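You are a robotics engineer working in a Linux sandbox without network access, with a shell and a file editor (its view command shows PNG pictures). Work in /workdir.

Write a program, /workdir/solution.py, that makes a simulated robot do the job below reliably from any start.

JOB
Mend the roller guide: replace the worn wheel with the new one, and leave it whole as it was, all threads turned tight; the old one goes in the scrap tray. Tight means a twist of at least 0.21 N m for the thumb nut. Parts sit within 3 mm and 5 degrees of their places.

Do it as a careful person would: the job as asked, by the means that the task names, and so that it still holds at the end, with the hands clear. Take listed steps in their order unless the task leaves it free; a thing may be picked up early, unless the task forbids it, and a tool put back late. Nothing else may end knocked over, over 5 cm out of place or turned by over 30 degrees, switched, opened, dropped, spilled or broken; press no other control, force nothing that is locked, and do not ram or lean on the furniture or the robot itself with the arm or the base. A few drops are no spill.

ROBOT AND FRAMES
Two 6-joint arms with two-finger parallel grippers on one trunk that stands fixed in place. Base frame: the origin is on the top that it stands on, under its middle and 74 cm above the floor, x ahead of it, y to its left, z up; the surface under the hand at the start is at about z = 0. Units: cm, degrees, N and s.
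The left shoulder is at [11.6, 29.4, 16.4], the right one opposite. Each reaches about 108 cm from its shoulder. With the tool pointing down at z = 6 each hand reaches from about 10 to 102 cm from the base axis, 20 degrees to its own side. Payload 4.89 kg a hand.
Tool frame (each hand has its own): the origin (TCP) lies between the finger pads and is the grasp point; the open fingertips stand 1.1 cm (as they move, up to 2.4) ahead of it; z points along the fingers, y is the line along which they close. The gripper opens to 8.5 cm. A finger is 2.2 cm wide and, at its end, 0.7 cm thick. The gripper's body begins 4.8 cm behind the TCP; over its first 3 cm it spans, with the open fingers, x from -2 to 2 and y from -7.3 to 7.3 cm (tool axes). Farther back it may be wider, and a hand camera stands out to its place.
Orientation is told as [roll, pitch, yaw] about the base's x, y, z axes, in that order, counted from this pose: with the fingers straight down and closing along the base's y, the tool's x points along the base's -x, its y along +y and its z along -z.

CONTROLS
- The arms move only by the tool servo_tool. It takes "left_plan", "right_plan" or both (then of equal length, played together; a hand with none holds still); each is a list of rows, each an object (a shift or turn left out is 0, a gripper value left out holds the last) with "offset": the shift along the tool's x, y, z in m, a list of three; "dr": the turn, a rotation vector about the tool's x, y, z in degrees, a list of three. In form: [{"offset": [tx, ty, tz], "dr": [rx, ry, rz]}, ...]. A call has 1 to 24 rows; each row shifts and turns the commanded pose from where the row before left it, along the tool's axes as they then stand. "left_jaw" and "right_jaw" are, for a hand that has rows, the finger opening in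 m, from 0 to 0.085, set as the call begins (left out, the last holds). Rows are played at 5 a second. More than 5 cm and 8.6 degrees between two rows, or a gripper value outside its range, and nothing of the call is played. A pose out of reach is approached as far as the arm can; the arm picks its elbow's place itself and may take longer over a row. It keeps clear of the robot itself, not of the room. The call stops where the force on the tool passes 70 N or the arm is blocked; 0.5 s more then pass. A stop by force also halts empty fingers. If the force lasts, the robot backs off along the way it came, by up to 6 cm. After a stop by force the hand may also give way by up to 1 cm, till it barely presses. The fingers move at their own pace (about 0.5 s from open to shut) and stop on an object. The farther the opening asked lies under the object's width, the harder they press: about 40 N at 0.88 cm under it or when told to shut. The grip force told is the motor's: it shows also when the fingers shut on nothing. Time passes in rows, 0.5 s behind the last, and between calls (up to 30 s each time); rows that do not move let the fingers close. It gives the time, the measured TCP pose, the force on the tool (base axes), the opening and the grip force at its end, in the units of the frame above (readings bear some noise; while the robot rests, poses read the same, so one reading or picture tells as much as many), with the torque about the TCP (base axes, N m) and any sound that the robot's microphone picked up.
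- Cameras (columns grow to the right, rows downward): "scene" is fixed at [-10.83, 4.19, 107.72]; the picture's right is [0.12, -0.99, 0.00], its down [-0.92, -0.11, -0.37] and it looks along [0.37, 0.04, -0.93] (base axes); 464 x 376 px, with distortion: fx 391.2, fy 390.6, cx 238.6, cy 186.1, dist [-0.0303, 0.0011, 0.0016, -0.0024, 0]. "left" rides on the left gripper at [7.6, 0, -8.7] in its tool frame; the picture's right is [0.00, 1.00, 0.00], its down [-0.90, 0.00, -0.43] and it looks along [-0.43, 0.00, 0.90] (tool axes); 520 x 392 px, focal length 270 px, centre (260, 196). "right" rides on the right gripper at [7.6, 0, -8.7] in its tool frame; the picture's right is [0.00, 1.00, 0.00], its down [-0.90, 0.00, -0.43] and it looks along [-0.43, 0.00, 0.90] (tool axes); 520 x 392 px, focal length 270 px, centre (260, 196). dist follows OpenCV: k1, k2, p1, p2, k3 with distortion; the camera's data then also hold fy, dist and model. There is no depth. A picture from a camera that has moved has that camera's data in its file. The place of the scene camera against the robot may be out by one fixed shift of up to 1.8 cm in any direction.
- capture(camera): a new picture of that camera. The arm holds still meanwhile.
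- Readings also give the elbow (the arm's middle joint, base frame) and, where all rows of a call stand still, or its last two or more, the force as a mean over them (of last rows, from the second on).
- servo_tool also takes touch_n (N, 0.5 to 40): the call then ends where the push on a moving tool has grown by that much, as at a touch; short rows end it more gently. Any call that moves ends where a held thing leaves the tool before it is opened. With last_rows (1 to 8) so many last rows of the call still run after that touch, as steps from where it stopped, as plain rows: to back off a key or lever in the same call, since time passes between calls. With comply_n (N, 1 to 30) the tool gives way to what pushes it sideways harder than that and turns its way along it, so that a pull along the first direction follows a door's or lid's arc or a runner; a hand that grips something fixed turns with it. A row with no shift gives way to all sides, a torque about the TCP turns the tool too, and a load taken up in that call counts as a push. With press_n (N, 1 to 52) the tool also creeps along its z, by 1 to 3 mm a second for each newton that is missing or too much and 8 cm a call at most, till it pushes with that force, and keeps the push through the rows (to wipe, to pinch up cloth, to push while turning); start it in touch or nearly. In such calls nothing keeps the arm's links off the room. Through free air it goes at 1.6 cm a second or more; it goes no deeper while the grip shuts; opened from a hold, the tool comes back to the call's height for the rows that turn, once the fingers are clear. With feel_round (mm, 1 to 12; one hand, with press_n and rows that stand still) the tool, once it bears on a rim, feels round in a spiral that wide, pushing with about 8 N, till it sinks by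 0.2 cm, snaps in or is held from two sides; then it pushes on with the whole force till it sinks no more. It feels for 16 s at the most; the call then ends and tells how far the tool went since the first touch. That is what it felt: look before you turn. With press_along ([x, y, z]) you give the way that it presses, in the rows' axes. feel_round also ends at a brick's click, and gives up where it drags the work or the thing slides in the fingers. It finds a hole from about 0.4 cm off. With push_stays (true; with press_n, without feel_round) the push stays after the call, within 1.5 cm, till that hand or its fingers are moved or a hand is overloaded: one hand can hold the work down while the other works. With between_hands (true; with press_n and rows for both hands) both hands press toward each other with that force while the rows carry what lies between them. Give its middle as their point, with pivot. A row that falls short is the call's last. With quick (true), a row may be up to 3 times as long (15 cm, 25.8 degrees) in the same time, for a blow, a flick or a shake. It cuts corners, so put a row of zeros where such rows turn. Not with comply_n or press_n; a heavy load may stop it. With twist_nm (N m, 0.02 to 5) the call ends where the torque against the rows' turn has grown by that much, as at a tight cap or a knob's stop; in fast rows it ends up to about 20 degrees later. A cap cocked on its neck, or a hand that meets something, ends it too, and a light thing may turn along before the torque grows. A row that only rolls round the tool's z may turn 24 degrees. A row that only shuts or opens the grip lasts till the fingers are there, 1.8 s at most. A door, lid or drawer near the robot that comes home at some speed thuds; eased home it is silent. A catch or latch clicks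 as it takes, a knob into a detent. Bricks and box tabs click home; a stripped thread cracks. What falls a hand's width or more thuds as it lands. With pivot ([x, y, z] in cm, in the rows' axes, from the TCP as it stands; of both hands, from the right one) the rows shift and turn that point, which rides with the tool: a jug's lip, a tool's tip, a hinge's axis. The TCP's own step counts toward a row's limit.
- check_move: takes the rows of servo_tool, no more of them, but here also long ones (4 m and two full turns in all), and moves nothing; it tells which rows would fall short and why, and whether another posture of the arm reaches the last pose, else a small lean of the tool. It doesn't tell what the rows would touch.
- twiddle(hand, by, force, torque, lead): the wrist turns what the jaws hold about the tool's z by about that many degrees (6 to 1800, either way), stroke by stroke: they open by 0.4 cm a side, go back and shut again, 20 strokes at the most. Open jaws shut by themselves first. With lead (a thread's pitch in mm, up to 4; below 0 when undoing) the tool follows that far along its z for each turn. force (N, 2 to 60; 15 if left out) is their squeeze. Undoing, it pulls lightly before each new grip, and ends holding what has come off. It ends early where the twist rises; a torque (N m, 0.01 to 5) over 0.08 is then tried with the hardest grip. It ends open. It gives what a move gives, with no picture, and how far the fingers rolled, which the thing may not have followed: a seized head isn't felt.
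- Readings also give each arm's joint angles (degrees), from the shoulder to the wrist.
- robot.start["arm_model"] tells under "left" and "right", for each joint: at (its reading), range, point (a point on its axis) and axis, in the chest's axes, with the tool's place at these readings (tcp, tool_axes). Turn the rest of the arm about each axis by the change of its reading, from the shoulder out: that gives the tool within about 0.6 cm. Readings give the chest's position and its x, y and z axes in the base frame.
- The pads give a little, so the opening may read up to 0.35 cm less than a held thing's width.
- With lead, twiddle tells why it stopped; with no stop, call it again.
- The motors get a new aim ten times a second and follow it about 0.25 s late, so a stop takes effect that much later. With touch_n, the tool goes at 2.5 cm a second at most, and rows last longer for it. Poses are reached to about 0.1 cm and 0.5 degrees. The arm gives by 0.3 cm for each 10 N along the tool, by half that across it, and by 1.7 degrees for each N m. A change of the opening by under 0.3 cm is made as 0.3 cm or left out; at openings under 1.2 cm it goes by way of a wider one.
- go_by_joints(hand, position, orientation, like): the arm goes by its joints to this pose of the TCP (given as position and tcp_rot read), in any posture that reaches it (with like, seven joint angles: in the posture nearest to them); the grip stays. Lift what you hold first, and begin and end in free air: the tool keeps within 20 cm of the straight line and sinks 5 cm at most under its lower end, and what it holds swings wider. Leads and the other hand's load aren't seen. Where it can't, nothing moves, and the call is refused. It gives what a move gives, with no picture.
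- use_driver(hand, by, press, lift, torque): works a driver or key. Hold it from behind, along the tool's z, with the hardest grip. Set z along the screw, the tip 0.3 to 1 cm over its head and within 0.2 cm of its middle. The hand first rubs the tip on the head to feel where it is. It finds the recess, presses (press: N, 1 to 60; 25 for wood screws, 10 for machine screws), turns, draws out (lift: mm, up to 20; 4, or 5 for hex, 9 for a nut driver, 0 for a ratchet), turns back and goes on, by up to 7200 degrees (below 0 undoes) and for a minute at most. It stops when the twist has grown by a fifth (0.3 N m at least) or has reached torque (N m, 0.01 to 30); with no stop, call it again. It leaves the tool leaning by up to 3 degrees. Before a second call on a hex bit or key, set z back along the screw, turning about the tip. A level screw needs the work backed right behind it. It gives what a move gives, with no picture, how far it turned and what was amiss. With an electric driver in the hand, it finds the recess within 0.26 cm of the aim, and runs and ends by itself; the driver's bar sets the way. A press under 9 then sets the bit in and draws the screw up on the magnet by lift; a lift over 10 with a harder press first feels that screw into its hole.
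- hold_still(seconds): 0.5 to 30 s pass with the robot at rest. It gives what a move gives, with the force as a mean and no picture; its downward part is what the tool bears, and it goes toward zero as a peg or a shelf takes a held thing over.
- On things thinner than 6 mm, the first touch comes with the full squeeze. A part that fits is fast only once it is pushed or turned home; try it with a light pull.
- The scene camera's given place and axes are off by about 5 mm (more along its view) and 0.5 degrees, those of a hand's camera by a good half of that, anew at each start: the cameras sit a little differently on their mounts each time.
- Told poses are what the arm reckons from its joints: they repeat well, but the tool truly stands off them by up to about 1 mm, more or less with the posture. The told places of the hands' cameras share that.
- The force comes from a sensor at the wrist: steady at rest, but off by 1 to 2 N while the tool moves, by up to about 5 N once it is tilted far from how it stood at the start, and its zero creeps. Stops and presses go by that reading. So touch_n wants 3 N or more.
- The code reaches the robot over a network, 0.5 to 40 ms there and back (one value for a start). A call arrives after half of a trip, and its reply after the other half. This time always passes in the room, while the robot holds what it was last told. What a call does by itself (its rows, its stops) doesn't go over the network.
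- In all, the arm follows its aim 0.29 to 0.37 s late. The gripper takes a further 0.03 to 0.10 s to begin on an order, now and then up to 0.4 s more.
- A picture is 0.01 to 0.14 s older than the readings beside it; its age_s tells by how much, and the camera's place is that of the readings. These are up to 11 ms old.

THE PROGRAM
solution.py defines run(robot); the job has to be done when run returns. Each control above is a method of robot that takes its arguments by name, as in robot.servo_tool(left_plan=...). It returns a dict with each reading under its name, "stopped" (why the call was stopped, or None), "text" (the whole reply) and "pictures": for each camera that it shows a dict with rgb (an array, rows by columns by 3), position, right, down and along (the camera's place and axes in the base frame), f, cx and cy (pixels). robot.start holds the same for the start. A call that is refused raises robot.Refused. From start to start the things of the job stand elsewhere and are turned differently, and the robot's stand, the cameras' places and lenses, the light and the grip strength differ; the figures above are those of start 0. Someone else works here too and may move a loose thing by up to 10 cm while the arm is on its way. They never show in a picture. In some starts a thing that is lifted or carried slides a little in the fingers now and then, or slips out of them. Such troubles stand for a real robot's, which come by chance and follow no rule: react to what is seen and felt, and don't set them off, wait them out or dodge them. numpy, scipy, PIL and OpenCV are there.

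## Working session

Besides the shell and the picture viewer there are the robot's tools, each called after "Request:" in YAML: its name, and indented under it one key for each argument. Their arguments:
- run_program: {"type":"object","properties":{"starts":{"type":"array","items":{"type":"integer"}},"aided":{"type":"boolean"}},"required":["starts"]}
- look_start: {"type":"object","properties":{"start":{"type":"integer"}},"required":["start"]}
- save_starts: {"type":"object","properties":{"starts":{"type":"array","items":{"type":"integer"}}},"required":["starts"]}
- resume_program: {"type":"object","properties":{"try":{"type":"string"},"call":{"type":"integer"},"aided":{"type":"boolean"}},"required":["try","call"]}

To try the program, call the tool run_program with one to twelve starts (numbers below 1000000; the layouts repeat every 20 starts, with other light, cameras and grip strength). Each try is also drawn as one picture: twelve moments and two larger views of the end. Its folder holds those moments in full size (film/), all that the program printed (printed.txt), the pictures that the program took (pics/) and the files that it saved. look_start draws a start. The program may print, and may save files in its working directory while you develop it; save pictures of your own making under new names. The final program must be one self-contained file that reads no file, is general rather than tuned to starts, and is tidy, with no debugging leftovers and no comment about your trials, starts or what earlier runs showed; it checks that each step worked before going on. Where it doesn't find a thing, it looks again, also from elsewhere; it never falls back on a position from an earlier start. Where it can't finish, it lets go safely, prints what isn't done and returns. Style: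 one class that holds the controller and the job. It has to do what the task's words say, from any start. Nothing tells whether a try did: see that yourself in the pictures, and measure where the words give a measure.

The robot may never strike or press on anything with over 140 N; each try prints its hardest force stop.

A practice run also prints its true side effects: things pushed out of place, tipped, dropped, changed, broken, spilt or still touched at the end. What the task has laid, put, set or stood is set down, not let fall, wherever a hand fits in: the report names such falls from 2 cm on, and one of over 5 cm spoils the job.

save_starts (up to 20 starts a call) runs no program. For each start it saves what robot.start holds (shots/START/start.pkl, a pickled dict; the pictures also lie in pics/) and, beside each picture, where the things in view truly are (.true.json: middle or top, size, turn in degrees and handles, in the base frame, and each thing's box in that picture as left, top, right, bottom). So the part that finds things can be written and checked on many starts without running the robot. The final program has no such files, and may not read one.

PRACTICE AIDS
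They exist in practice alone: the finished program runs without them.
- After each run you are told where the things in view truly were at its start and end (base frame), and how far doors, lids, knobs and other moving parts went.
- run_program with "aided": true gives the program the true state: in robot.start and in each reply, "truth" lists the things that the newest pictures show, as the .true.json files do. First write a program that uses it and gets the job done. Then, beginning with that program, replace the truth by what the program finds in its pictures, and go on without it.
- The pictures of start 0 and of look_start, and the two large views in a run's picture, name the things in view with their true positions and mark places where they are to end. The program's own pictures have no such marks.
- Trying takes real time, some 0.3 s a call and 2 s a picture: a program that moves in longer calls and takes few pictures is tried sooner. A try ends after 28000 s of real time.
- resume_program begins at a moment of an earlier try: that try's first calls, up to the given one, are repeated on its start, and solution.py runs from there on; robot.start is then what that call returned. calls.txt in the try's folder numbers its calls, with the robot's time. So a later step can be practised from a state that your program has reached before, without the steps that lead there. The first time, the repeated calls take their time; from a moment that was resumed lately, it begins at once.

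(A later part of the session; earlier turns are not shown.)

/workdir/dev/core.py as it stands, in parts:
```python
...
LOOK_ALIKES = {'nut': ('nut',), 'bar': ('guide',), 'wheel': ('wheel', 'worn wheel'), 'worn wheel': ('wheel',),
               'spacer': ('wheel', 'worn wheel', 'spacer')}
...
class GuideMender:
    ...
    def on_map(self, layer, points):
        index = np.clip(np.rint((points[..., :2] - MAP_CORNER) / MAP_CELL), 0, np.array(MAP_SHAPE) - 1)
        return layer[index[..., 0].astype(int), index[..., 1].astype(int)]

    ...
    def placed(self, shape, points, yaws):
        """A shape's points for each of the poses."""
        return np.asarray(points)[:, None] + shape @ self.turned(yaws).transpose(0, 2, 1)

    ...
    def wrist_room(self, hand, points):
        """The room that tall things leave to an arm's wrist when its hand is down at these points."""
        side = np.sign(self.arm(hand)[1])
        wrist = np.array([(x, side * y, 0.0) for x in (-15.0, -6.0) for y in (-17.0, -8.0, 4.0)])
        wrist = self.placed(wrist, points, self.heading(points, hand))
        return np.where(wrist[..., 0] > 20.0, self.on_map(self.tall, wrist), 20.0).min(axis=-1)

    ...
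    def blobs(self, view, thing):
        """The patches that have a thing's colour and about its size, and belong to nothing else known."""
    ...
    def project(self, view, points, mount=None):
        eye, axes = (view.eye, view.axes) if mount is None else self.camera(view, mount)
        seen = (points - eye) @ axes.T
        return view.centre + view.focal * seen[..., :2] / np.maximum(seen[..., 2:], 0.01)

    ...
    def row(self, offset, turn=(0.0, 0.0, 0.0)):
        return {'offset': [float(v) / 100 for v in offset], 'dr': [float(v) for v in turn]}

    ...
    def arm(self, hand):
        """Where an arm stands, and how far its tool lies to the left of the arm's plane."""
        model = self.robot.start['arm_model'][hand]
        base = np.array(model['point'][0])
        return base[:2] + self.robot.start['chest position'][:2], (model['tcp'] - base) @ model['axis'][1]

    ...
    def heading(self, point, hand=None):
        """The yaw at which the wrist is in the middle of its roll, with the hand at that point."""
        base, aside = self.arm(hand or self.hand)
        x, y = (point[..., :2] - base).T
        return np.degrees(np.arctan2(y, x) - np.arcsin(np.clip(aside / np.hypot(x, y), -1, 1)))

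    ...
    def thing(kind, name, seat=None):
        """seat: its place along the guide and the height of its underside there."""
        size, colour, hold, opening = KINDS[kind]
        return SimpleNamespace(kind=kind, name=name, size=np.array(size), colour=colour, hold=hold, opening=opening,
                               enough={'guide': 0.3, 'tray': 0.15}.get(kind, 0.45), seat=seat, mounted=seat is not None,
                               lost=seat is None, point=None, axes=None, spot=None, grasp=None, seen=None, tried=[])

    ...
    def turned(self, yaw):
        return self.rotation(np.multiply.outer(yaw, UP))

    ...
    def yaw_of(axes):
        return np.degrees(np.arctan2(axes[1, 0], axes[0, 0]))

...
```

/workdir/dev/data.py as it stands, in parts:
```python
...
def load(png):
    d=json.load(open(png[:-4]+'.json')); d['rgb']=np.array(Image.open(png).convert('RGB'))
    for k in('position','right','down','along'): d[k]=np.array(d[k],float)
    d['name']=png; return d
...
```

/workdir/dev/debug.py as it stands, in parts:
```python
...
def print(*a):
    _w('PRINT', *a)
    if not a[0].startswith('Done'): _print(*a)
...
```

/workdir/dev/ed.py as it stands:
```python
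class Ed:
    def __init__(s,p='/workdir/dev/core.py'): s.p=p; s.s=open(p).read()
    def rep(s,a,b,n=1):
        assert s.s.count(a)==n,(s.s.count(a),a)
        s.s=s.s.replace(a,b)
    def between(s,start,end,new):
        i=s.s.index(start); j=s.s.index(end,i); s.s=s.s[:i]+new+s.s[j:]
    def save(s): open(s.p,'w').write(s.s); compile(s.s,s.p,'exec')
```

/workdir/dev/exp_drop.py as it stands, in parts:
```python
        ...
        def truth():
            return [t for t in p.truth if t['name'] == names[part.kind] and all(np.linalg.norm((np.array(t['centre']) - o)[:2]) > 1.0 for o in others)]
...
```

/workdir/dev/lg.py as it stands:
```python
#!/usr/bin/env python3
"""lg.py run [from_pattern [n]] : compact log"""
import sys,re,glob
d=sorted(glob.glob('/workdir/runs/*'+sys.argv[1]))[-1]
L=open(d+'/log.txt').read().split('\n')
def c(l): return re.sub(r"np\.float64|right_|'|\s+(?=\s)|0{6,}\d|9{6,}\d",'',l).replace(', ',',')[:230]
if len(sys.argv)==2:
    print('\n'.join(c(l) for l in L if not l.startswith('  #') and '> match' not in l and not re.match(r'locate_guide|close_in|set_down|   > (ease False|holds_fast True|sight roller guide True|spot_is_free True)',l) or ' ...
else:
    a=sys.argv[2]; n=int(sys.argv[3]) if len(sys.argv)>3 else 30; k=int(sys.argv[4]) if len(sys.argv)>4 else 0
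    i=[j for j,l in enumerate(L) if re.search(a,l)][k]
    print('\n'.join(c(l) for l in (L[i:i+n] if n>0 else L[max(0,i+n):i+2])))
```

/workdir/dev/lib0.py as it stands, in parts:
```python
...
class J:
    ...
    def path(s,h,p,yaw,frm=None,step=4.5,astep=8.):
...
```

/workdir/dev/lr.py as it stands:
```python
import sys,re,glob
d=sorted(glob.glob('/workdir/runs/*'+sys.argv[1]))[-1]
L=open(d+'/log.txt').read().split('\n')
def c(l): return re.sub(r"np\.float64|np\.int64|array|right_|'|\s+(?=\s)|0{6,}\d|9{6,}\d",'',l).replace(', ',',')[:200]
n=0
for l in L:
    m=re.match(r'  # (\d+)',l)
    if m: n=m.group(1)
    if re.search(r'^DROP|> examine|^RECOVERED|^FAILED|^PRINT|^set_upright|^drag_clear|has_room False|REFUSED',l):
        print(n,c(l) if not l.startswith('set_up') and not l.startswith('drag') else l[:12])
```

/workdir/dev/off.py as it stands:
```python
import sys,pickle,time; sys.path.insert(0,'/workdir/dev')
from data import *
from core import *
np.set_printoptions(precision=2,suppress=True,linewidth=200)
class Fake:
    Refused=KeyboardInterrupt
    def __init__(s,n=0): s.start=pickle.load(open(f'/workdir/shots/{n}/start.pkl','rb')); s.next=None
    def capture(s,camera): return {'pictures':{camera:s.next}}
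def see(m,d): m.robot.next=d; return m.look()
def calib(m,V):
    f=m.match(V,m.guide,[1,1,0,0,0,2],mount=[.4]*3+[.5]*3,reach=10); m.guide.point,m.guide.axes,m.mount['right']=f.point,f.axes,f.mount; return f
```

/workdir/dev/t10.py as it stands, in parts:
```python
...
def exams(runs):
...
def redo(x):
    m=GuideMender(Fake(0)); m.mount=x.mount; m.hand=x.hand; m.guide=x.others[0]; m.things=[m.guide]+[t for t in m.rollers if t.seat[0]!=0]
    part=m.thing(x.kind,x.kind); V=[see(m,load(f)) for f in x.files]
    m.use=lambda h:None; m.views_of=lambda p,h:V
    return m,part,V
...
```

Request:
run_program:
  starts: [105,107,109,114,112,110,118,116,101,115]
  aided: true

```text
start 105: the program ran to its end; ended at 1099 s after 728 calls; force stops 0; side effects: none; picture: runs/022_start105/film.png
truly, at the start (base frame, cm): wheel middle [21.5, 17.4, 3.0], turned -90.0 degrees; wheel middle [21.5, 17.4, 7.0], turned -90.0 degrees; wheel middle [21.5, 10.0, 7.0], turned -90.0 degrees; wheel middle [21.5, 2.6, 3.0], turned -90.0 degrees; wheel middle [21.5, 2.6, 7.0], turned -90.0 degrees; tie bar middle [21.5, 10.0, 8.8], turned -90.0 degrees; thumb nut middle [21.5, 23.2, 10.6], turned -90.0 degrees; thumb nut middle [21.5, -3.2, 10.6], turned -90.0 degrees; worn wheel middle [21.5, 10.0, 3.0], turned -90.0 degrees; scrap top [10.6, -12.1, 0.4], turned -90.0 degrees; leaflet middle [43.6, 1.3, 13.3], turned -97.0 degrees
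truly, at the end (base frame, cm): wheel middle [21.4, 17.3, 3.0], turned -90.0 degrees; wheel middle [21.4, 17.3, 7.0], turned -90.0 degrees; wheel middle [21.4, 9.9, 3.0], turned -17.0 degrees; wheel middle [21.4, 9.8, 7.0], turned -90.0 degrees; wheel middle [21.4, 2.5, 3.0], turned -90.0 degrees; wheel middle [21.4, 2.5, 7.0], turned -90.0 degrees; tie bar middle [21.4, 9.9, 8.8], turned -90.0 degrees; thumb nut middle [21.4, 23.1, 10.6], turned 67.0 degrees; thumb nut middle [21.4, -3.3, 10.6], turned -99.0 degrees; worn wheel middle [10.7, -11.9, 1.5], turned 180.0 degrees; scrap top [10.6, -12.1, 0.4], turned -90.0 degrees; guide base middle [21.4, 9.9, 5.1], turned -90.0 degrees; leaflet middle [43.7, 1.3, 13.3], turned -97.0 degrees; scrap tray middle [10.6, -12.1, 1.8], turned -90.0 degrees
The guide is mended.

start 107: the program ran to its end; ended at 1392 s after 981 calls; force stops 0; side effects: none; picture: runs/022_start107/film.png
truly, at the start (base frame, cm): wheel middle [31.5, 12.4, 3.0], turned -90.0 degrees; black spacer middle [31.5, 12.4, 5.0], turned -90.0 degrees; wheel middle [31.5, 12.4, 7.0], turned -90.0 degrees; wheel middle [42.5, 22.4, 1.1], turned 74.0 degrees; black spacer middle [31.5, 5.0, 5.0], turned -90.0 degrees; wheel middle [31.5, 5.0, 7.0], turned -90.0 degrees; wheel middle [31.5, -2.4, 3.0], turned -90.0 degrees; black spacer middle [31.5, -2.4, 5.0], turned -90.0 degrees; wheel middle [31.5, -2.4, 7.0], turned -90.0 degrees; tie bar middle [31.5, 5.0, 8.8], turned -90.0 degrees; thumb nut middle [31.5, 18.2, 10.6], turned -90.0 degrees; thumb nut middle [31.5, -8.2, 10.6], turned -90.0 degrees; worn wheel middle [31.5, 5.0, 3.0], turned -90.0 degrees; scrap top [33.4, -24.2, 0.4], turned -69.0 degrees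; leaflet middle [55.3, -4.2, 13.3], turned -93.0 degrees; scrap tray middle [33.4, -24.2, 1.8], turned -69.0 degrees
truly, at the end (base frame, cm): wheel middle [31.5, 12.4, 3.0], turned -90.0 degrees; black spacer middle [31.5, 12.4, 5.0], turned -90.0 degrees; wheel middle [31.5, 12.5, 7.0], turned -90.0 degrees; wheel middle [31.4, 5.1, 3.0], turned -167.0 degrees; black spacer middle [31.4, 5.1, 5.0], turned 0.0 degrees; wheel middle [31.4, 5.1, 7.0], turned -173.0 degrees; wheel middle [31.4, -2.4, 3.0], turned -90.0 degrees; black spacer middle [31.4, -2.4, 5.0], turned -90.0 degrees; wheel middle [31.4, -2.4, 7.0], turned -90.0 degrees; tie bar middle [31.4, 5.0, 8.8], turned -90.0 degrees; thumb nut middle [31.5, 18.2, 10.6], turned 169.0 degrees; thumb nut middle [31.3, -8.2, 10.6], turned 25.0 degrees; worn wheel middle [33.6, -24.3, 1.5], turned -63.0 degrees; scrap top [33.4, -24.2, 0.4], turned -69.0 degrees; guide base middle [31.4, 5.0, 5.1], turned -90.0 degrees; leaflet middle [55.7, -4.3, 13.3], turned -93.0 degrees
The guide is mended.

start 109: the program ran to its end; ended at 1329 s after 899 calls; force stops 0; side effects: none; picture: runs/022_start109/film.png
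truly, at the start (base frame, cm): wheel middle [26.5, 12.4, 3.0], turned -90.0 degrees; wheel middle [26.5, 12.4, 7.0], turned -90.0 degrees; wheel middle [37.0, 27.0, 1.1], turned 0.0 degrees; wheel middle [26.5, 5.0, 7.0], turned -90.0 degrees; wheel middle [26.5, -2.4, 3.0], turned -90.0 degrees; wheel middle [26.5, -2.4, 7.0], turned -90.0 degrees; tie bar middle [26.5, 5.0, 8.8], turned -90.0 degrees; thumb nut middle [26.5, 18.2, 10.6], turned -90.0 degrees; thumb nut middle [26.5, -8.2, 10.6], turned -90.0 degrees; worn wheel middle [26.5, 5.0, 3.0], turned -90.0 degrees; scrap top [20.5, -28.8, 0.4], turned -66.0 degrees; leaflet middle [48.1, -4.4, 13.3], turned -99.0 degrees; guide base middle [26.5, 5.0, 5.1], turned -90.0 degrees
truly, at the end (base frame, cm): wheel middle [26.5, 12.4, 3.0], turned -90.0 degrees; wheel middle [26.5, 12.4, 7.0], turned -90.0 degrees; wheel middle [26.5, 5.0, 3.0], turned 105.0 degrees; wheel middle [26.4, 5.0, 7.0], turned 10.0 degrees; wheel middle [26.4, -2.4, 3.0], turned -90.0 degrees; wheel middle [26.4, -2.4, 7.0], turned -90.0 degrees; tie bar middle [26.5, 5.0, 8.8], turned -90.0 degrees; thumb nut middle [26.5, 18.2, 10.6], turned -156.0 degrees; thumb nut middle [26.4, -8.2, 10.6], turned 99.0 degrees; worn wheel middle [20.0, -29.2, 1.5], turned -135.0 degrees; scrap top [20.5, -28.8, 0.4], turned -66.0 degrees; guide base middle [26.4, 5.0, 5.1], turned -90.0 degrees; leaflet middle [48.8, -4.4, 13.3], turned -98.0 degrees
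With the thumb nut 2: the fingers did not get it.
The guide is mended.

start 114: the program ran to its end; ended at 1308 s after 939 calls; force stops 0; side effects: none; picture: runs/022_start114/film.png
truly, at the start (base frame, cm): wheel middle [26.5, 17.4, 3.0], turned -90.0 degrees; wheel middle [26.5, 17.4, 7.0], turned -90.0 degrees; wheel middle [26.5, 10.0, 7.0], turned -90.0 degrees; wheel middle [26.5, 2.6, 3.0], turned -90.0 degrees; wheel middle [26.5, 2.6, 7.0], turned -90.0 degrees; tie bar middle [26.5, 10.0, 8.8], turned -90.0 degrees; thumb nut middle [26.5, 23.2, 10.6], turned -90.0 degrees; thumb nut middle [26.5, -3.2, 10.6], turned -90.0 degrees; worn wheel middle [26.5, 10.0, 3.0], turned -90.0 degrees; scrap top [30.1, -16.0, 0.4], turned -86.0 degrees; leaflet middle [54.6, 22.5, 13.3], turned -94.0 degrees; guide base middle [26.5, 10.0, 5.1], turned -90.0 degrees; scrap tray middle [30.1, -16.0, 1.8], turned -86.0 degrees
truly, at the end (base frame, cm): wheel middle [26.4, 17.4, 3.0], turned -90.0 degrees; wheel middle [26.4, 17.4, 7.0], turned -90.0 degrees; wheel middle [26.4, 9.9, 3.0], turned -21.0 degrees; wheel middle [26.4, 10.0, 7.0], turned -151.0 degrees; wheel middle [26.4, 2.6, 3.0], turned -90.0 degrees; wheel middle [26.4, 2.6, 7.0], turned -90.0 degrees; tie bar middle [26.4, 10.0, 8.8], turned -90.0 degrees; thumb nut middle [26.5, 23.2, 10.6], turned 166.0 degrees; thumb nut middle [26.3, -3.2, 10.6], turned 74.0 degrees; worn wheel middle [30.3, -15.7, 1.5], turned -151.0 degrees; scrap top [30.1, -16.0, 0.4], turned -86.0 degrees; guide base middle [26.4, 10.0, 5.1], turned -90.0 degrees; scrap tray middle [30.1, -16.0, 1.8], turned -86.0 degrees; leaflet middle [54.6, 22.5, 13.3], turned -94.0 degrees
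With the thumb nut 2: it has slid in the fingers.
The guide is mended.

start 112: the program ran to its end; ended at 1286 s after 841 calls; force stops 0; side effects: none; picture: runs/022_start112/film.png
truly, at the start (base frame, cm): wheel middle [21.5, 7.4, 3.0], turned -90.0 degrees; wheel middle [21.5, 7.4, 7.0], turned -90.0 degrees; wheel middle [33.5, 9.2, 1.1], turned -22.0 degrees; wheel middle [21.5, 0.0, 7.0], turned -90.0 degrees; wheel middle [21.5, -7.4, 3.0], turned -90.0 degrees; wheel middle [21.5, -7.4, 7.0], turned -90.0 degrees; tie bar middle [21.5, 0.0, 8.8], turned -90.0 degrees; thumb nut middle [21.5, 13.2, 10.6], turned -90.0 degrees; thumb nut middle [21.5, -13.2, 10.6], turned -90.0 degrees; worn wheel middle [21.5, 0.0, 3.0], turned -90.0 degrees; scrap top [28.8, -30.8, 0.4], turned -78.0 degrees; leaflet middle [51.6, 11.1, 13.3], turned -91.0 degrees; tape measure middle [59.0, -52.0, 3.3], turned -70.0 degrees; scrap tray middle [28.8, -30.8, 1.8], turned -78.0 degrees
truly, at the end (base frame, cm): wheel middle [21.5, 7.5, 3.0], turned -90.0 degrees; wheel middle [21.5, 7.5, 7.0], turned -90.0 degrees; wheel middle [21.4, 0.1, 3.0], turned -114.0 degrees; wheel middle [21.4, 0.2, 7.0], turned -90.0 degrees; wheel middle [21.3, -7.3, 3.0], turned -90.0 degrees; wheel middle [21.3, -7.3, 7.0], turned -90.0 degrees; tie bar middle [21.4, 0.1, 8.8], turned -90.0 degrees; thumb nut middle [21.5, 13.3, 10.6], turned 32.0 degrees; thumb nut middle [21.3, -13.1, 10.6], turned 19.0 degrees; worn wheel middle [29.2, -31.6, 1.5], turned -15.0 degrees; scrap top [28.8, -30.8, 0.4], turned -78.0 degrees; guide base middle [21.4, 0.1, 5.1], turned -91.0 degrees; leaflet middle [51.6, 11.1, 13.3], turned -91.0 degrees
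With the new wheel: the fingers did not get it.
With the spacer: it has slid in the fingers.
The guide is mended.

start 110: the program ran to its end; ended at 2079 s after 1415 calls; force stops 0; side effects: lg low1 was dropped, not set down; lg bar was dropped, not set down; lg high1 was dropped, not set down; picture: runs/022_start110/film.png
truly, at the start (base frame, cm): wheel middle [26.5, 17.4, 3.0], turned -90.0 degrees; black spacer middle [26.5, 17.4, 5.0], turned -90.0 degrees; wheel middle [26.5, 17.4, 7.0], turned -90.0 degrees; wheel middle [15.8, 6.0, 1.1], turned -38.0 degrees; black spacer middle [26.5, 10.0, 5.0], turned -90.0 degrees; wheel middle [26.5, 10.0, 7.0], turned -90.0 degrees; wheel middle [26.5, 2.6, 3.0], turned -90.0 degrees; black spacer middle [26.5, 2.6, 5.0], turned -90.0 degrees; wheel middle [26.5, 2.6, 7.0], turned -90.0 degrees; tie bar middle [26.5, 10.0, 8.8], turned -90.0 degrees; thumb nut middle [26.5, 23.2, 10.6], turned -90.0 degrees; thumb nut middle [26.5, -3.2, 10.6], turned -90.0 degrees; worn wheel middle [26.5, 10.0, 3.0], turned -90.0 degrees; scrap top [39.9, -22.7, 0.4], turned -78.0 degrees; leaflet middle [53.5, 22.2, 13.3], turned -103.0 degrees; scrap tray middle [39.9, -22.7, 1.8], turned -78.0 degrees
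truly, at the end (base frame, cm): wheel middle [26.3, 17.2, 3.0], turned -90.0 degrees; black spacer middle [26.3, 17.2, 5.0], turned -87.0 degrees; wheel middle [26.3, 17.2, 7.0], turned -86.0 degrees; wheel middle [26.3, 9.8, 3.0], turned 113.0 degrees; black spacer middle [26.3, 9.9, 5.0], turned -91.0 degrees; wheel middle [26.4, 9.9, 7.0], turned -47.0 degrees; wheel middle [26.3, 2.5, 3.0], turned -90.0 degrees; black spacer middle [26.3, 2.5, 5.0], turned -90.0 degrees; wheel middle [26.3, 2.5, 7.0], turned -90.0 degrees; tie bar middle [26.3, 9.9, 8.8], turned -90.0 degrees; thumb nut middle [26.4, 23.1, 10.6], turned 170.0 degrees; thumb nut middle [26.3, -3.3, 10.6], turned 109.0 degrees; worn wheel middle [40.1, -22.7, 1.5], turned -165.0 degrees; scrap top [39.9, -22.7, 0.4], turned -78.0 degrees; guide base middle [26.3, 9.9, 5.1], turned -90.0 degrees; leaflet middle [56.8, 19.8, 13.3], turned -91.0 degrees
With the tie bar: the fingers met something.
The guide is mended.

start 118: the program ran to its end; ended at 1461 s after 987 calls; force stops 0; side effects: lg high1 was dropped, not set down; lg bar was dropped, not set down; lg low1 was dropped, not set down; picture: runs/022_start118/film.png
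truly, at the start (base frame, cm): wheel middle [26.5, 7.4, 3.0], turned -90.0 degrees; wheel middle [26.5, 7.4, 7.0], turned -90.0 degrees; wheel middle [15.5, -1.7, 1.1], turned 96.0 degrees; wheel middle [26.5, 0.0, 7.0], turned -90.0 degrees; wheel middle [26.5, -7.4, 3.0], turned -90.0 degrees; wheel middle [26.5, -7.4, 7.0], turned -90.0 degrees; tie bar middle [26.5, 0.0, 8.8], turned -90.0 degrees; thumb nut middle [26.5, 13.2, 10.6], turned -90.0 degrees; thumb nut middle [26.5, -13.2, 10.6], turned -90.0 degrees; worn wheel middle [26.5, 0.0, 3.0], turned -90.0 degrees; scrap top [19.4, -30.4, 0.4], turned -86.0 degrees; leaflet middle [57.5, -9.9, 13.3], turned -105.0 degrees; tape measure middle [64.0, -52.0, 3.3], turned -70.0 degrees; guide base middle [26.5, 0.0, 5.1], turned -90.0 degrees
truly, at the end (base frame, cm): wheel middle [26.2, 7.3, 3.0], turned -92.0 degrees; wheel middle [26.2, 7.3, 7.0], turned -92.0 degrees; wheel middle [26.0, -0.1, 3.0], turned -175.0 degrees; wheel middle [26.0, -0.1, 7.0], turned 81.0 degrees; wheel middle [25.8, -7.5, 3.0], turned -92.0 degrees; wheel middle [25.8, -7.5, 7.0], turned -92.0 degrees; tie bar middle [26.0, -0.1, 8.8], turned -92.0 degrees; thumb nut middle [26.4, 13.1, 10.6], turned 16.0 degrees; thumb nut middle [25.7, -13.3, 10.6], turned 41.0 degrees; worn wheel middle [19.1, -30.3, 1.5], turned -152.0 degrees; scrap top [19.4, -30.4, 0.4], turned -86.0 degrees; guide base middle [26.0, -0.1, 5.1], turned -92.0 degrees; scrap tray middle [19.4, -30.4, 1.8], turned -86.0 degrees; leaflet middle [57.5, -9.9, 13.3], turned -105.0 degrees
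With the thumb nut 1: the fingers did not get it.
With the new wheel: the fingers did not get it.
The guide is mended.

start 116: the program ran to its end; ended at 1493 s after 973 calls; force stops 0; side effects: lg worn was dropped, not set down; lg low1 was dropped, not set down; lg high1 was dropped, not set down; picture: runs/022_start116/film.png
truly, at the start (base frame, cm): wheel middle [31.5, 2.4, 3.0], turned -90.0 degrees; wheel middle [31.5, 2.4, 7.0], turned -90.0 degrees; wheel middle [24.7, 16.9, 1.1], turned -94.0 degrees; wheel middle [31.5, -5.0, 7.0], turned -90.0 degrees; wheel middle [31.5, -12.4, 3.0], turned -90.0 degrees; wheel middle [31.5, -12.4, 7.0], turned -90.0 degrees; tie bar middle [31.5, -5.0, 8.8], turned -90.0 degrees; thumb nut middle [31.5, 8.2, 10.6], turned -90.0 degrees; thumb nut middle [31.5, -18.2, 10.6], turned -90.0 degrees; worn wheel middle [31.5, -5.0, 3.0], turned -90.0 degrees; scrap top [30.7, -33.4, 0.4], turned -65.0 degrees; leaflet middle [59.2, -11.3, 13.3], turned -80.0 degrees; scrap tray middle [30.7, -33.4, 1.8], turned -65.0 degrees; guide base middle [31.5, -5.0, 5.1], turned -90.0 degrees
truly, at the end (base frame, cm): wheel middle [31.4, 2.4, 3.0], turned -90.0 degrees; wheel middle [31.4, 2.4, 7.0], turned -90.0 degrees; wheel middle [31.3, -5.0, 3.0], turned -135.0 degrees; wheel middle [31.3, -5.0, 7.0], turned -22.0 degrees; wheel middle [31.4, -12.4, 3.0], turned -90.0 degrees; wheel middle [31.4, -12.4, 7.0], turned -90.0 degrees; tie bar middle [31.3, -5.1, 8.8], turned -90.0 degrees; thumb nut middle [31.4, 8.2, 10.6], turned 99.0 degrees; thumb nut middle [31.4, -18.2, 10.6], turned 24.0 degrees; worn wheel middle [30.9, -33.4, 1.5], turned -165.0 degrees; scrap top [30.7, -33.6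, 0.4], turned -65.0 degrees; guide base middle [31.4, -5.0, 5.1], turned -90.0 degrees; leaflet middle [59.9, -11.5, 13.3], turned -81.0 degrees; scrap tray middle [30.7, -33.6, 1.8], turned -65.0 degrees
With the upper wheel: the fingers did not get it.
The guide is mended.

start 101: the program ran to its end; ended at 1828 s after 1155 calls; force stops 0; side effects: none; picture: runs/022_start101/film.png
truly, at the start (base frame, cm): wheel middle [26.5, 12.4, 3.0], turned -90.0 degrees; wheel middle [26.5, 12.4, 7.0], turned -90.0 degrees; wheel middle [35.1, 19.1, 1.1], turned 40.0 degrees; wheel middle [26.5, 5.0, 7.0], turned -90.0 degrees; wheel middle [26.5, -2.4, 3.0], turned -90.0 degrees; wheel middle [26.5, -2.4, 7.0], turned -90.0 degrees; tie bar middle [26.5, 5.0, 8.8], turned -90.0 degrees; thumb nut middle [26.5, 18.2, 10.6], turned -90.0 degrees; thumb nut middle [26.5, -8.2, 10.6], turned -90.0 degrees; worn wheel middle [26.5, 5.0, 3.0], turned -90.0 degrees; scrap top [22.5, -22.8, 0.4], turned -102.0 degrees; leaflet middle [53.8, -0.2, 13.3], turned -98.0 degrees
truly, at the end (base frame, cm): wheel middle [26.5, 12.4, 3.0], turned -90.0 degrees; wheel middle [26.5, 12.4, 7.0], turned -90.0 degrees; wheel middle [35.1, 19.1, 1.1], turned 40.0 degrees; black spacer middle [35.4, -15.4, 0.9], turned 166.0 degrees; wheel middle [11.6, -12.5, 1.1], turned -45.0 degrees; wheel middle [26.5, -2.4, 3.0], turned -90.0 degrees; wheel middle [26.4, -2.4, 7.0], turned -90.0 degrees; tie bar middle [13.0, 9.9, 0.6], turned -90.0 degrees; thumb nut middle [34.0, 34.1, 1.2], turned -75.0 degrees; thumb nut middle [34.3, -31.8, 1.2], turned -150.0 degrees; worn wheel middle [25.2, -5.2, 9.3], turned -53.0 degrees; scrap top [22.5, -22.8, 0.4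], turned -102.0 degrees; guide base middle [26.5, 5.0, 5.1], turned -90.0 degrees; leaflet middle [53.8, -0.2, 13.3], turned -98.0 degrees; scrap tray middle [22.5, -22.8, 1.8], turned -102.0 degrees
With the worn wheel: the fingers did not get it.
With the worn wheel: the fingers did not get it.
With the worn wheel: the fingers did not get it.
With the worn wheel: the fingers did not get it.
With the worn wheel: the fingers did not get it.
With the worn wheel: the fingers did not get it.
Stopped: too many mishaps with the worn wheel. Not done: put the worn wheel in the tray; fit the new wheel; fi

start 115: the program ran to its end; ended at 2248 s after 1697 calls; force stops 0; side effects: none; picture: runs/022_start115/film.png
truly, at the start (base frame, cm): wheel middle [31.5, 12.4, 3.0], turned -90.0 degrees; wheel middle [31.5, 12.4, 7.0], turned -90.0 degrees; wheel middle [11.5, 19.2, 1.1], turned 51.0 degrees; wheel middle [31.5, 5.0, 7.0], turned -90.0 degrees; wheel middle [31.5, -2.4, 3.0], turned -90.0 degrees; wheel middle [31.5, -2.4, 7.0], turned -90.0 degrees; tie bar middle [31.5, 5.0, 8.8], turned -90.0 degrees; thumb nut middle [31.5, 18.2, 10.6], turned -90.0 degrees; thumb nut middle [31.5, -8.2, 10.6], turned -90.0 degrees; worn wheel middle [31.5, 5.0, 3.0], turned -90.0 degrees; scrap top [45.2, -24.8, 0.4], turned -60.0 degrees; scrap tray middle [45.2, -24.8, 1.8], turned -60.0 degrees; leaflet middle [64.8, 7.5, 13.3], turned -88.0 degrees; guide base middle [31.5, 5.0, 5.1], turned -90.0 degrees; tape measure middle [69.0, -47.0, 3.3], turned -70.0 degrees
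truly, at the end (base frame, cm): wheel middle [31.4, 12.4, 3.0], turned -90.0 degrees; wheel middle [31.4, 12.4, 7.0], turned -90.0 degrees; wheel middle [11.5, 19.2, 1.1], turned 51.0 degrees; black spacer middle [21.9, 3.1, 1.1], turned -90.0 degrees; wheel middle [18.1, 4.0, 1.1], turned -90.0 degrees; wheel middle [31.5, -2.4, 3.0], turned -90.0 degrees; wheel middle [31.4, -2.4, 7.0], turned -90.0 degrees; tie bar middle [45.8, 5.5, 0.6], turned -89.0 degrees; thumb nut middle [17.0, 13.2, 1.2], turned 97.0 degrees; thumb nut middle [31.0, -16.8, 1.2], turned -50.0 degrees; worn wheel middle [31.4, 5.0, 3.0], turned -90.0 degrees; scrap top [45.2, -24.8, 0.4], turned -60.0 degrees; guide base middle [31.4, 5.0, 5.1], turned -90.0 degrees; leaflet middle [64.8, 7.5, 13.3], turned -88.0 degrees
With the spacer: the fingers did not get it.
With the spacer: the fingers did not get it.
With the spacer: the fingers did not get it.
With the spacer: the fingers did not get it.
With the spacer: the fingers did not get it.
With the spacer: the fingers did not get it.
Stopped: too many mishaps with the spacer. Not done: take off the spacer; put the worn wheel in the tray; fit
```

```bash
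cd /workdir/dev; cat > lf.py <<'E'
import pickle,glob,sys,numpy as np
for d in sorted(sum([glob.glob(f'/workdir/runs/{r}*') for r in sys.argv[1:]],[])):
    try: T=pickle.load(open(d+'/truth.pkl','rb'))
    except: continue
    last=None
    for t in T:
        for x in t[3] or []:
            if x['name']=='leaflet':
                c=np.array(x['centre'])
                if last is not None and np.linalg.norm(c-last[1])>0.15: print(d[-12:],last[0],'->',t[0],last[1],c,x['yaw'],x['size'])
                last=(t[0],c)
E
python lf.py 011 013 014 015 020 021 022
```

```text
s/011_start9 212 -> 220 [48.1 -4.4 13.3] [48.4 -4.4 13.3] -100.0 [42.0, 19.3, 26.5]
/020_start74 251 -> 270 [54.6 22.5 13.3] [54.9 22.  13.3] -95.0 [42.0, 19.3, 26.5]
022_start107 711 -> 715 [55.3 -4.2 13.3] [55.7 -4.3 13.3] -93.0 [42.0, 19.3, 26.5]
022_start109 283 -> 295 [48.1 -4.4 13.3] [48.3 -4.4 13.3] -99.0 [42.0, 19.3, 26.5]
022_start109 428 -> 434 [48.3 -4.4 13.3] [48.8 -4.4 13.3] -98.0 [42.0, 19.3, 26.5]
022_start110 191 -> 230 [53.5 22.2 13.3] [56.8 19.8 13.3] -91.0 [42.0, 19.3, 26.5]
022_start116 569 -> 577 [ 59.2 -11.3  13.3] [ 59.8 -11.5  13.3] -81.0 [42.0, 19.3, 26.5]
```

```bash
cd /workdir/dev; f(){ echo "== $1"; python lg.py $1 "# $2 " $3 | grep -v -E '> match|check every|capture' | sed -e 's/ T \[.*//' | cut -c1-130; }; f 022_start107 711 8; f 022_start109 283 22; f 022_start109 428 10;  f 022_start116 569 14; f 022_start110 191 75
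```

```text
== 022_start107
 > sight upper wheel True [43.19 1.35 0. ] 90.05
close_in upper wheel [43.19 1.35 0. ] -59.953664008710234 3.0 
 # 712 995.6 r 4 [43.18,1.37,5.87] [0.0,-0.2,-60.0] F [0.63,-0.83,-0.35]
 # 713 997.6 r 6 {touch_n: 8} [43.2,1.39,2.92] [0.1,0.1,-60.0] F [-1.5,-0.3,2.3]
== 022_start109
 > resting_pose (0,0,(0.13160324006567695))
 > examine spacer [31.06 -8.19 0. ] (array([30.84,-8.43,1.1 ]),0,0,4) TRUE [([31.2,-8.4,0.9],0,-158.0)]
== 022_start109
 > sight spacer True [35.95 -8.36 0. ] 90.05
close_in spacer [35.95 -8.36 0. ] 45.04785810201855 3.0 
 # 429 638.1 r 4 [35.97,-8.35,6.01] [-0.3,0.2,44.7] F [0.28,-0.12,-0.21]
 # 430 639.3 r 3 [35.97,-8.44,5.88] [0.0,-0.2,45.1] F [0.1,-0.18,0.02]
== 022_start116
 > sight spacer True [44.97 4.27 0. ] 89.9
close_in spacer [44.97 4.27 0. ] 119.9 3.0 
 # 570 903.6 r 5 [45.04,4.25,5.97] [-0.2,0.1,119.8] F [0.49,0.43,0.64]
 # 571 904.9 r 3 [44.95,4.32,5.85] [-0.2,0.1,119.8] F [0.5,0.24,0.71]
 # 572 906.2 r 3 [44.89,4.22,5.97] [-0.2,0.1,119.8] F [0.46,0.43,0.78]
 # 573 907.5 r 3 [45.07,4.3,5.88] [0.3,-0.1,120.2] F [0.36,0.22,0.51]
 # 574 908.8 r 3 [44.95,4.25,5.9] [0.3,-0.1,120.2] F [0.51,0.15,0.5]
 # 575 910.6 r 6 {touch_n: 8} [44.87,4.26,2.98] [-0.1,-0.2,119.8] F [-0.1,0.1,0.6]
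 # 576 912.4 r 1 {jaw: (0.015)} [44.88,4.26,2.98] [0.0,-0.2,119.8] F [0.27,0.17,0.68]
== 022_start110
 > resting_pose (90,130,(0.03932682947812519))
 > examine thumb nut 2 [44.69 45.89 0. ] (array([44.95,45.61,1.48]),90,130,4) TRUE [([45.3,45.4,1.5],90,40.0)]
set_upright thumb nut 2 view 
 # 193 338.5 l 8 {left_jaw: 0.046} [45.02,45.57,16.54] [0.2,0.1,-49.8] F [0.1,0.0,-0.2]
 # 194 339.4 l 1 [45.01,45.56,16.54] [0.2,0.0,-49.9] F [0.06,0.09,-0.12]
 # 195 345.0 l 24 {touch_n: 6} [45.09,45.65,5.01] [0.2,0.0,-49.9] F [-0.3,0.0,1.1]
 # 196 346.5 l 4 {touch_n: 6} [45.09,45.65,3.09] [0.2,0.0,-49.9] F [-0.4,0.1,0.3]
 # 197 347.8 l 1 {left_jaw: (0.017)} [45.09,45.65,3.09] [0.2,0.0,-49.9] F [-0.47,-0.02,0.39]
 # 198 350.5 l 10 {touch_n: 18} [45.03,45.59,8.12] [0.2,0.0,-49.9] F [0.5,-0.1,-1.5]
park 55.0 
 > choose_spot thumb nut 2 (array([34. ,-0.5,0. ]),(-41.35139682285344))
 # 200 351.7 l 2 [45.04,45.62,13.69] [0.0,0.0,-49.9] F [-0.7,-0.1,-0.9]
 # 201 355.5 l 15 [33.98,-0.43,15.46] [-0.1,-0.3,-41.3] F [-0.1,0.0,0.1]
 # 202 356.6 l 2 [34.05,-0.48,7.06] [0.0,0.2,-41.3] F [0.1,0.4,0.7]
 # 203 357.5 l 1 [34.05,-0.48,7.04] [0.0,0.2,-41.3] F [0.26,0.33,0.71]
 # 204 360.0 l 9 [34.03,-0.56,7.09] [-0.1,55.0,-41.6] F [-2.89,-0.15,-0.35]
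 # 205 361.3 l 3 [34.03,-0.55,7.08] [-0.1,55.0,-41.5] F [-2.53,-0.56,-1.16]
 # 206 362.6 l 3 [34.04,-0.42,6.95] [-0.1,55.0,-41.5] F [-1.76,-0.71,-0.95]
 # 207 364.0 l 3 [34.05,-0.42,7.05] [0.6,54.9,-40.7] F [-1.99,-0.33,-0.95]
 # 208 365.3 l 3 [34.05,-0.5,7.04] [-0.3,55.0,-41.4] F [-2.0,-0.39,-0.85]
set_down 0.0 
 # 209 369.4 l 24 {touch_n: 4} [34.04,-0.49,2.6] [-0.3,55.0,-41.4] F [-1.3,0.3,0.3]
 # 210 370.5 l 1 {left_jaw: 0.046} [34.04,-0.49,2.6] [-0.3,55.0,-41.4] F [-1.35,0.17,-0.57]
 # 211 371.8 l 3 [34.02,-0.49,8.09] [-0.3,55.0,-41.4] F [-2.5,-0.5,-1.2]
 # 212 374.3 l 9 [34.0,-0.49,8.11] [0.0,-0.1,-41.3] F [0.36,-0.18,-0.38]
 # 214 375.5 l 2 {left_jaw: 0.085} [34.03,-0.49,15.97] [0.0,-0.2,-41.3] F [-0.9,-0.1,-0.9]
 # 215 377.4 l 6 [26.89,-0.15,29.46] [0.4,0.1,3.3] F [0.4,0.7,-0.1]
 # 216 378.3 l 1 [26.89,-0.15,29.46] [0.3,0.0,3.3] F [0.13,0.63,-0.33]
 # 218 383.9 l 24 [20.41,82.06,50.31] [-0.3,0.1,106.5] F [-0.1,0.0,0.1]
 # 219 387.4 l 13 [-27.1,64.81,62.06] [-0.4,0.0,164.7] F [-0.6,0.3,-0.7]
 # 220 388.3 l 1 [-27.08,64.85,62.04] [-0.3,-0.1,164.7] F [-0.41,0.13,-0.59]
 # 222 394.0 r 24 [41.99,-46.62,31.19] [-0.1,0.2,9.9] F [0.4,-0.1,0.7]
 # 223 396.9 r 11 [32.8,-5.06,17.43] [-0.1,0.2,87.5] F [0.5,0.4,0.9]
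 # 224 397.8 r 1 [32.8,-5.06,17.43] [0.1,0.1,87.5] F [0.66,0.26,0.91]
 # 227 401.1 r 12 [38.99,0.8,31.04] [0.1,0.0,177.5] F [0.3,0.1,0.6]
 # 228 402.0 r 1 [38.99,0.8,30.52] [0.0,0.1,177.5] F [0.3,0.6,0.9]
 # 229 402.9 r 1 [38.99,0.8,30.53] [0.0,0.1,177.5] F [0.4,0.64,0.9]
 # 232 403.9 r 1 [38.99,0.76,30.93] [0.0,0.1,177.5] F [0.3,0.4,0.4]
 # 233 409.4 r 24 [27.05,1.34,17.55] [-0.1,0.1,-2.4] F [0.7,0.8,1.2]
 # 234 410.4 r 1 [27.05,1.33,17.56] [-0.1,0.1,-2.3] F [0.79,0.67,1.27]
 # 237 413.6 r 12 [33.28,7.03,30.57] [-0.2,0.2,-92.5] F [0.3,0.3,0.9]
 # 238 414.5 r 1 [33.28,7.03,30.57] [-0.1,0.3,-92.4] F [0.11,0.38,0.86]
 > resting_pose (53,130,(0.0399254486066317))
 > examine thumb nut 2 [33.03 1.05 0. ] (array([33.02,0.93,1.93]),53,130,4) TRUE [([33.3,0.7,1.3],53,107.0)]
set_upright thumb nut 2 view 
 # 241 420.2 r 24 {jaw: 0.046} [33.19,2.83,26.49] [0.1,-0.1,90.8] F [0.6,0.8,0.5]
 # 242 423.1 r 11 {jaw: 0.046} [33.08,0.89,16.59] [0.0,0.1,174.7] F [0.3,0.6,1.0]
 # 243 424.0 r 1 [33.08,0.89,16.59] [0.0,0.1,174.7] F [0.37,0.57,1.09]
 # 244 429.5 r 24 {touch_n: 6} [33.09,0.88,4.77] [0.0,0.1,174.7] F [0.4,0.3,1.0]
 # 245 430.8 r 3 {touch_n: 6} [33.11,0.89,3.33] [0.1,0.1,174.7] F [0.2,0.5,1.0]
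 # 246 432.0 r 1 {jaw: (0.017)} [33.11,0.9,3.35] [0.0,0.1,174.7] F [0.29,0.63,1.79]
 # 247 434.7 r 10 {touch_n: 18} [33.07,0.86,8.32] [0.0,0.1,174.7] F [0.1,0.7,-0.4]
park 0 
 > choose_spot thumb nut 2 (array([34.,34.,0.]),(-0.090234520600319))
 # 249 436.1 r 2 [33.06,0.85,15.28] [0.1,0.1,174.7] F [0.4,0.5,-0.4]
 # 250 441.5 r 23 [33.88,34.1,7.14] [-0.2,0.1,0.1] F [0.5,0.2,0.3]
 # 251 442.4 r 1 [33.88,34.1,7.16] [-0.1,0.1,0.1] F [0.52,0.16,0.25]
set_down 0.0 
 # 252 445.6 r 24 {touch_n: 4} [33.9,34.12,3.35] [-0.1,0.1,0.1] F [0.4,0.7,1.8]
 # 253 446.7 r 1 {jaw: 0.046} [33.9,34.12,3.34] [-0.1,0.1,0.1] F [0.08,0.54,1.37]
```

```bash
cd /workdir/dev; python lr.py 022_start115 | grep -v 'PRINT Done' | cut -c1-150 | sed -n 1,40p; python lr.py 022_start101 | grep -v 'PRINT Done' | cut -c1-150 | tail -22 | head -9; cat > t14.py <<'E'
from t10 import *
tiles=[]
for run,cond in (('022_start115',lambda x:x.kind=='spacer' and np.linalg.norm(x.point[:2]-[21.9,3.1])<3),('022_start101',lambda x:x.kind=='worn wheel')):
    k=0
    for x in exams(['022']):
        if x.run!=run or not cond(x): continue
        k+=1
        if k>2: break
        m,part,V=redo(x); m.things=x.others; row=[]
        c=[21.9,3.1,1.1] if x.kind=='spacer' else [25.2,-5.2,9.3]
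        for v in V:
            u=m.project(v,np.array(c)); im=cv2.resize(v.rgb.astype(np.uint8),None,fx=2,fy=2,interpolation=cv2.INTER_CUBIC)
            for b in m.blobs(v,part): cv2.polylines(im,[np.int32(b.outline*2+1)],True,(255,255,0),1)
            row.append(cv2.getRectSubPix(im,(280,280),(float(u[0]*2),float(u[1]*2))))
        while len(row)<4: row.append(0*row[0])
        tiles.append(np.hstack(row))
Image.fromarray(np.vstack(tiles)).save('m.png')
E
python t14.py
```

```text
149 DROP thumb nut 2 [27.23 17.58 17.49]
151 PRINT With the thumb nut 2: it slipped out of the fingers.
175  > examine thumb nut 2 [12.56 12.91 0. ] (([12.62,12.86,1.72]),53,170,4) TRUE [([13.0,12.8,1.3],53,31.0)]
175 set_upright 
215  > examine thumb nut 2 [16.98 13.26 0. ] (([16.99,13.13,1.83]),0,0,4) TRUE [([17.0,13.2,1.2],0,97.0)]
230 DROP tie bar [35.44 5.42 16.07]
232 PRINT With the tie bar: it slipped out of the fingers.
258  > examine tie bar [36.53 5.51 0. ] (([36.46,5.63,1. ]),0,180.12597106397152,3) TRUE [([36.1,5.4,0.6],0,-90.0)]
258  > has_room False
258 drag_clear t
287  > examine tie bar [41.08 5.51 0. ] (([41.25,5.36,1. ]),0,179.8322982788086,4) TRUE [([41.0,5.4,0.6],0,-90.0)]
287  > has_room False
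287 drag_clear t
316  > examine tie bar [45.91 5.54 0. ] (([45.74,5.49,1. ]),0,180.96179628372192,3) TRUE [([45.8,5.5,0.6],0,-89.0)]
333 DROP upper wheel [31.43 4.95 17.51]
335 PRINT With the upper wheel: it slipped out of the fingers.
363  > examine upper wheel [27.53 4.52 0. ] None TRUE [([31.5,4.9,7.0],0,-90.0)]
383  > examine upper wheel [36.57 5.2 0. ] None TRUE []
404  > examine upper wheel [34.87 1.26 0. ] None TRUE []
439  > examine upper wheel [31.4 0.88 0. ] None TRUE [([31.5,-2.4,3.0],0,-90.0),([31.4,-2.4,7.0],0,-90.0)]
473 DROP spacer [28.17 3.28 17.44]
475 PRINT With the spacer: it slipped out of the fingers.
500  > examine spacer [26.76 3.43 0. ] (([26.73,3.43,1.45]),90,170,4) TRUE [([26.7,3.4,1.1],90,-99.0)]
500 set_upright 
500 drag_clear s
528  > examine spacer [22.42 3.04 0. ] None TRUE [([21.9,3.1,1.1],90,-90.0)]
544  > examine spacer [33.8 10.49 0. ] None TRUE []
561  > examine spacer [29.16 19.4 0. ] None TRUE []
577  > examine spacer [32.94 23.29 0. ] None TRUE []
598  > examine spacer [31.45 1.19 0. ] None TRUE []
614  > examine spacer [31.42 -9.17 0. ] None TRUE []
631  > examine spacer [31.46 19.06 0. ] None TRUE []
655  > examine spacer [ 32.99 -11.71 0. ] None TRUE []
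677  > examine spacer [33.46 1.05 0. ] None TRUE []
702  > examine spacer [30.39 23.66 0. ] None TRUE []
716 PRINT With the spacer: the fingers did not get it.
742  > examine spacer [33.42 -4.95 0. ] None TRUE []
759  > examine spacer [31.5 23.07 0. ] None TRUE []
780  > examine spacer [30.56 -9.27 0. ] None TRUE []
797  > examine spacer [30.57 19.26 0. ] None TRUE []
577 PRINT With the worn wheel: it slipped out of the fingers.
609  > examine worn wheel [21.52 -5.82 0. ] None TRUE [([25.2,-5.2,9.3],2,-53.0)]
629  > examine worn wheel [27.24 -6.73 0. ] None TRUE [([25.2,-5.2,9.3],2,-53.0)]
650  > examine worn wheel [ 22.81 -10.13 0. ] None TRUE []
685 PRINT With the worn wheel: the fingers did not get it.
722  > examine worn wheel [26.89 -8.8 0. ] None TRUE [([25.2,-5.2,9.3],2,-53.0)]
742  > examine worn wheel [ 23.26 -14.29 0. ] None TRUE []
774 PRINT With the worn wheel: the fingers did not get it.
803  > examine worn wheel [23.27 -6.13 0. ] None TRUE [([25.2,-5.2,9.3],2,-53.0)]
```

View /workdir/dev/m.png

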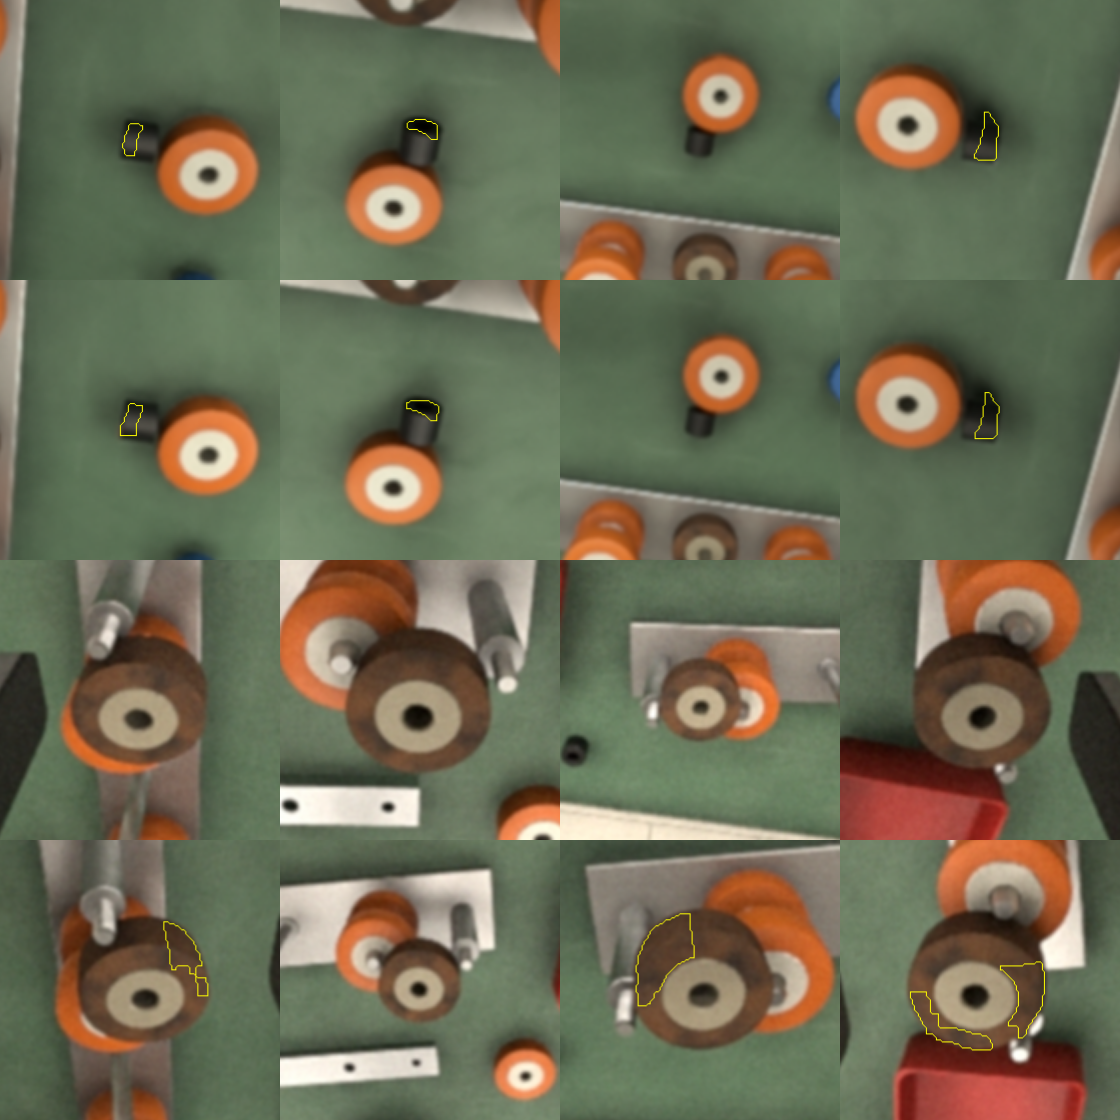

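```bash
cd /workdir/dev; cat > /tmp/e8.py <<'E'
import sys; sys.path.insert(0,'/workdir/dev')
from ed import Ed
e=Ed()
e.between("    def wrist_room","    def grasp_yaw",'''    def wrist_room(self, hand, points, lean=0.0):
        """The room that tall things leave to an arm's wrist when its hand is down at these points."""
        side = np.sign(self.arm(hand)[1])
        wrist = np.array([(x, side * y, 0.0) for x in np.linspace(-15.0, 0.5 * lean - 6.0, 5)
                          for y in (-17.0, -8.0, 4.0)])
        wrist = self.placed(wrist, points, self.heading(points, hand))
        return np.where(wrist[..., 0] > 20.0, self.on_map(self.tall, wrist), 20.0).min(axis=-1)

''')
e.rep('''        cost += 0.25 * np.maximum(-self.wrist_room('right', cells), 0.0)
''','''        room = np.minimum(self.wrist_room('right', cells), self.wrist_room(self.hand, cells, lean))
        cost += (1.5 if lean else 0.25) * np.maximum(-room, 0.0)
''')
e.rep('''        ways = (lie.way if part.kind == 'bar' else self.yaw_of(self.guide.axes) + 90) + np.array([0, 180])
        goals = part.point + 5.0 * self.turned(ways)[:, :, 0]
''','''        ways = (lie.way if part.kind == 'bar' else self.yaw_of(self.guide.axes) + 90) + np.repeat([0, 180], 3)
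        goals = part.point + np.tile([5.0, 3.5, 2.0], 2)[:, None] * self.turned(ways)[:, :, 0]
''')
e.rep('''            if other.kind in LOOK_ALIKES.get(thing.kind, ()) and not (other is thing or other.lost or self.guide.lost):
''','''            alike = other.kind in LOOK_ALIKES.get(thing.kind, ()) or (thing.kind == 'spacer' and other.mounted)
            if alike and not (other is thing or other.lost or self.guide.lost):
''')
e.rep("'spacer': ('wheel', 'worn wheel', 'spacer')}","'spacer': ('worn wheel',)}")
e.save()
E
python /tmp/e8.py; grep -n "def silhouette" -A10 core.py; grep -n "LOOK_ALIKES = " -A2 core.py
```

```text
864:    def silhouette(self, view, thing):
865-        """The part of a picture that a known thing may cover."""
866-        point, axes = (self.on_guide(*thing.seat), self.guide.axes) if thing.mounted else (thing.point, thing.axes)
867-        if thing is self.guide:
868-            shape = np.vstack([self.rectangle(31.6, 7.0, z)[0] for z in (0.0, 1.6)]
869-                              + [self.rectangle(30.6, 3.4, NUT_SEAT + 1.0)[0]])
870-        else:
871-            shape = self.drum(thing.size[0] / 2 + 0.3, 0.0, thing.size[2] + 0.2)
872-        return cv2.convexHull(np.int32(np.clip(self.project(view, point + shape @ axes.T), -3000, 3000)))
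873-
874-    def see_in_hand(self):
22:LOOK_ALIKES = {'nut': ('nut',), 'bar': ('guide',), 'wheel': ('wheel', 'worn wheel'), 'worn wheel': ('wheel',),
23-               'spacer': ('worn wheel',)}
24-PINS, STUDS = (-7.4, 0.0, 7.4), (-13.2, 13.2)      # along the guide, from its middle
```

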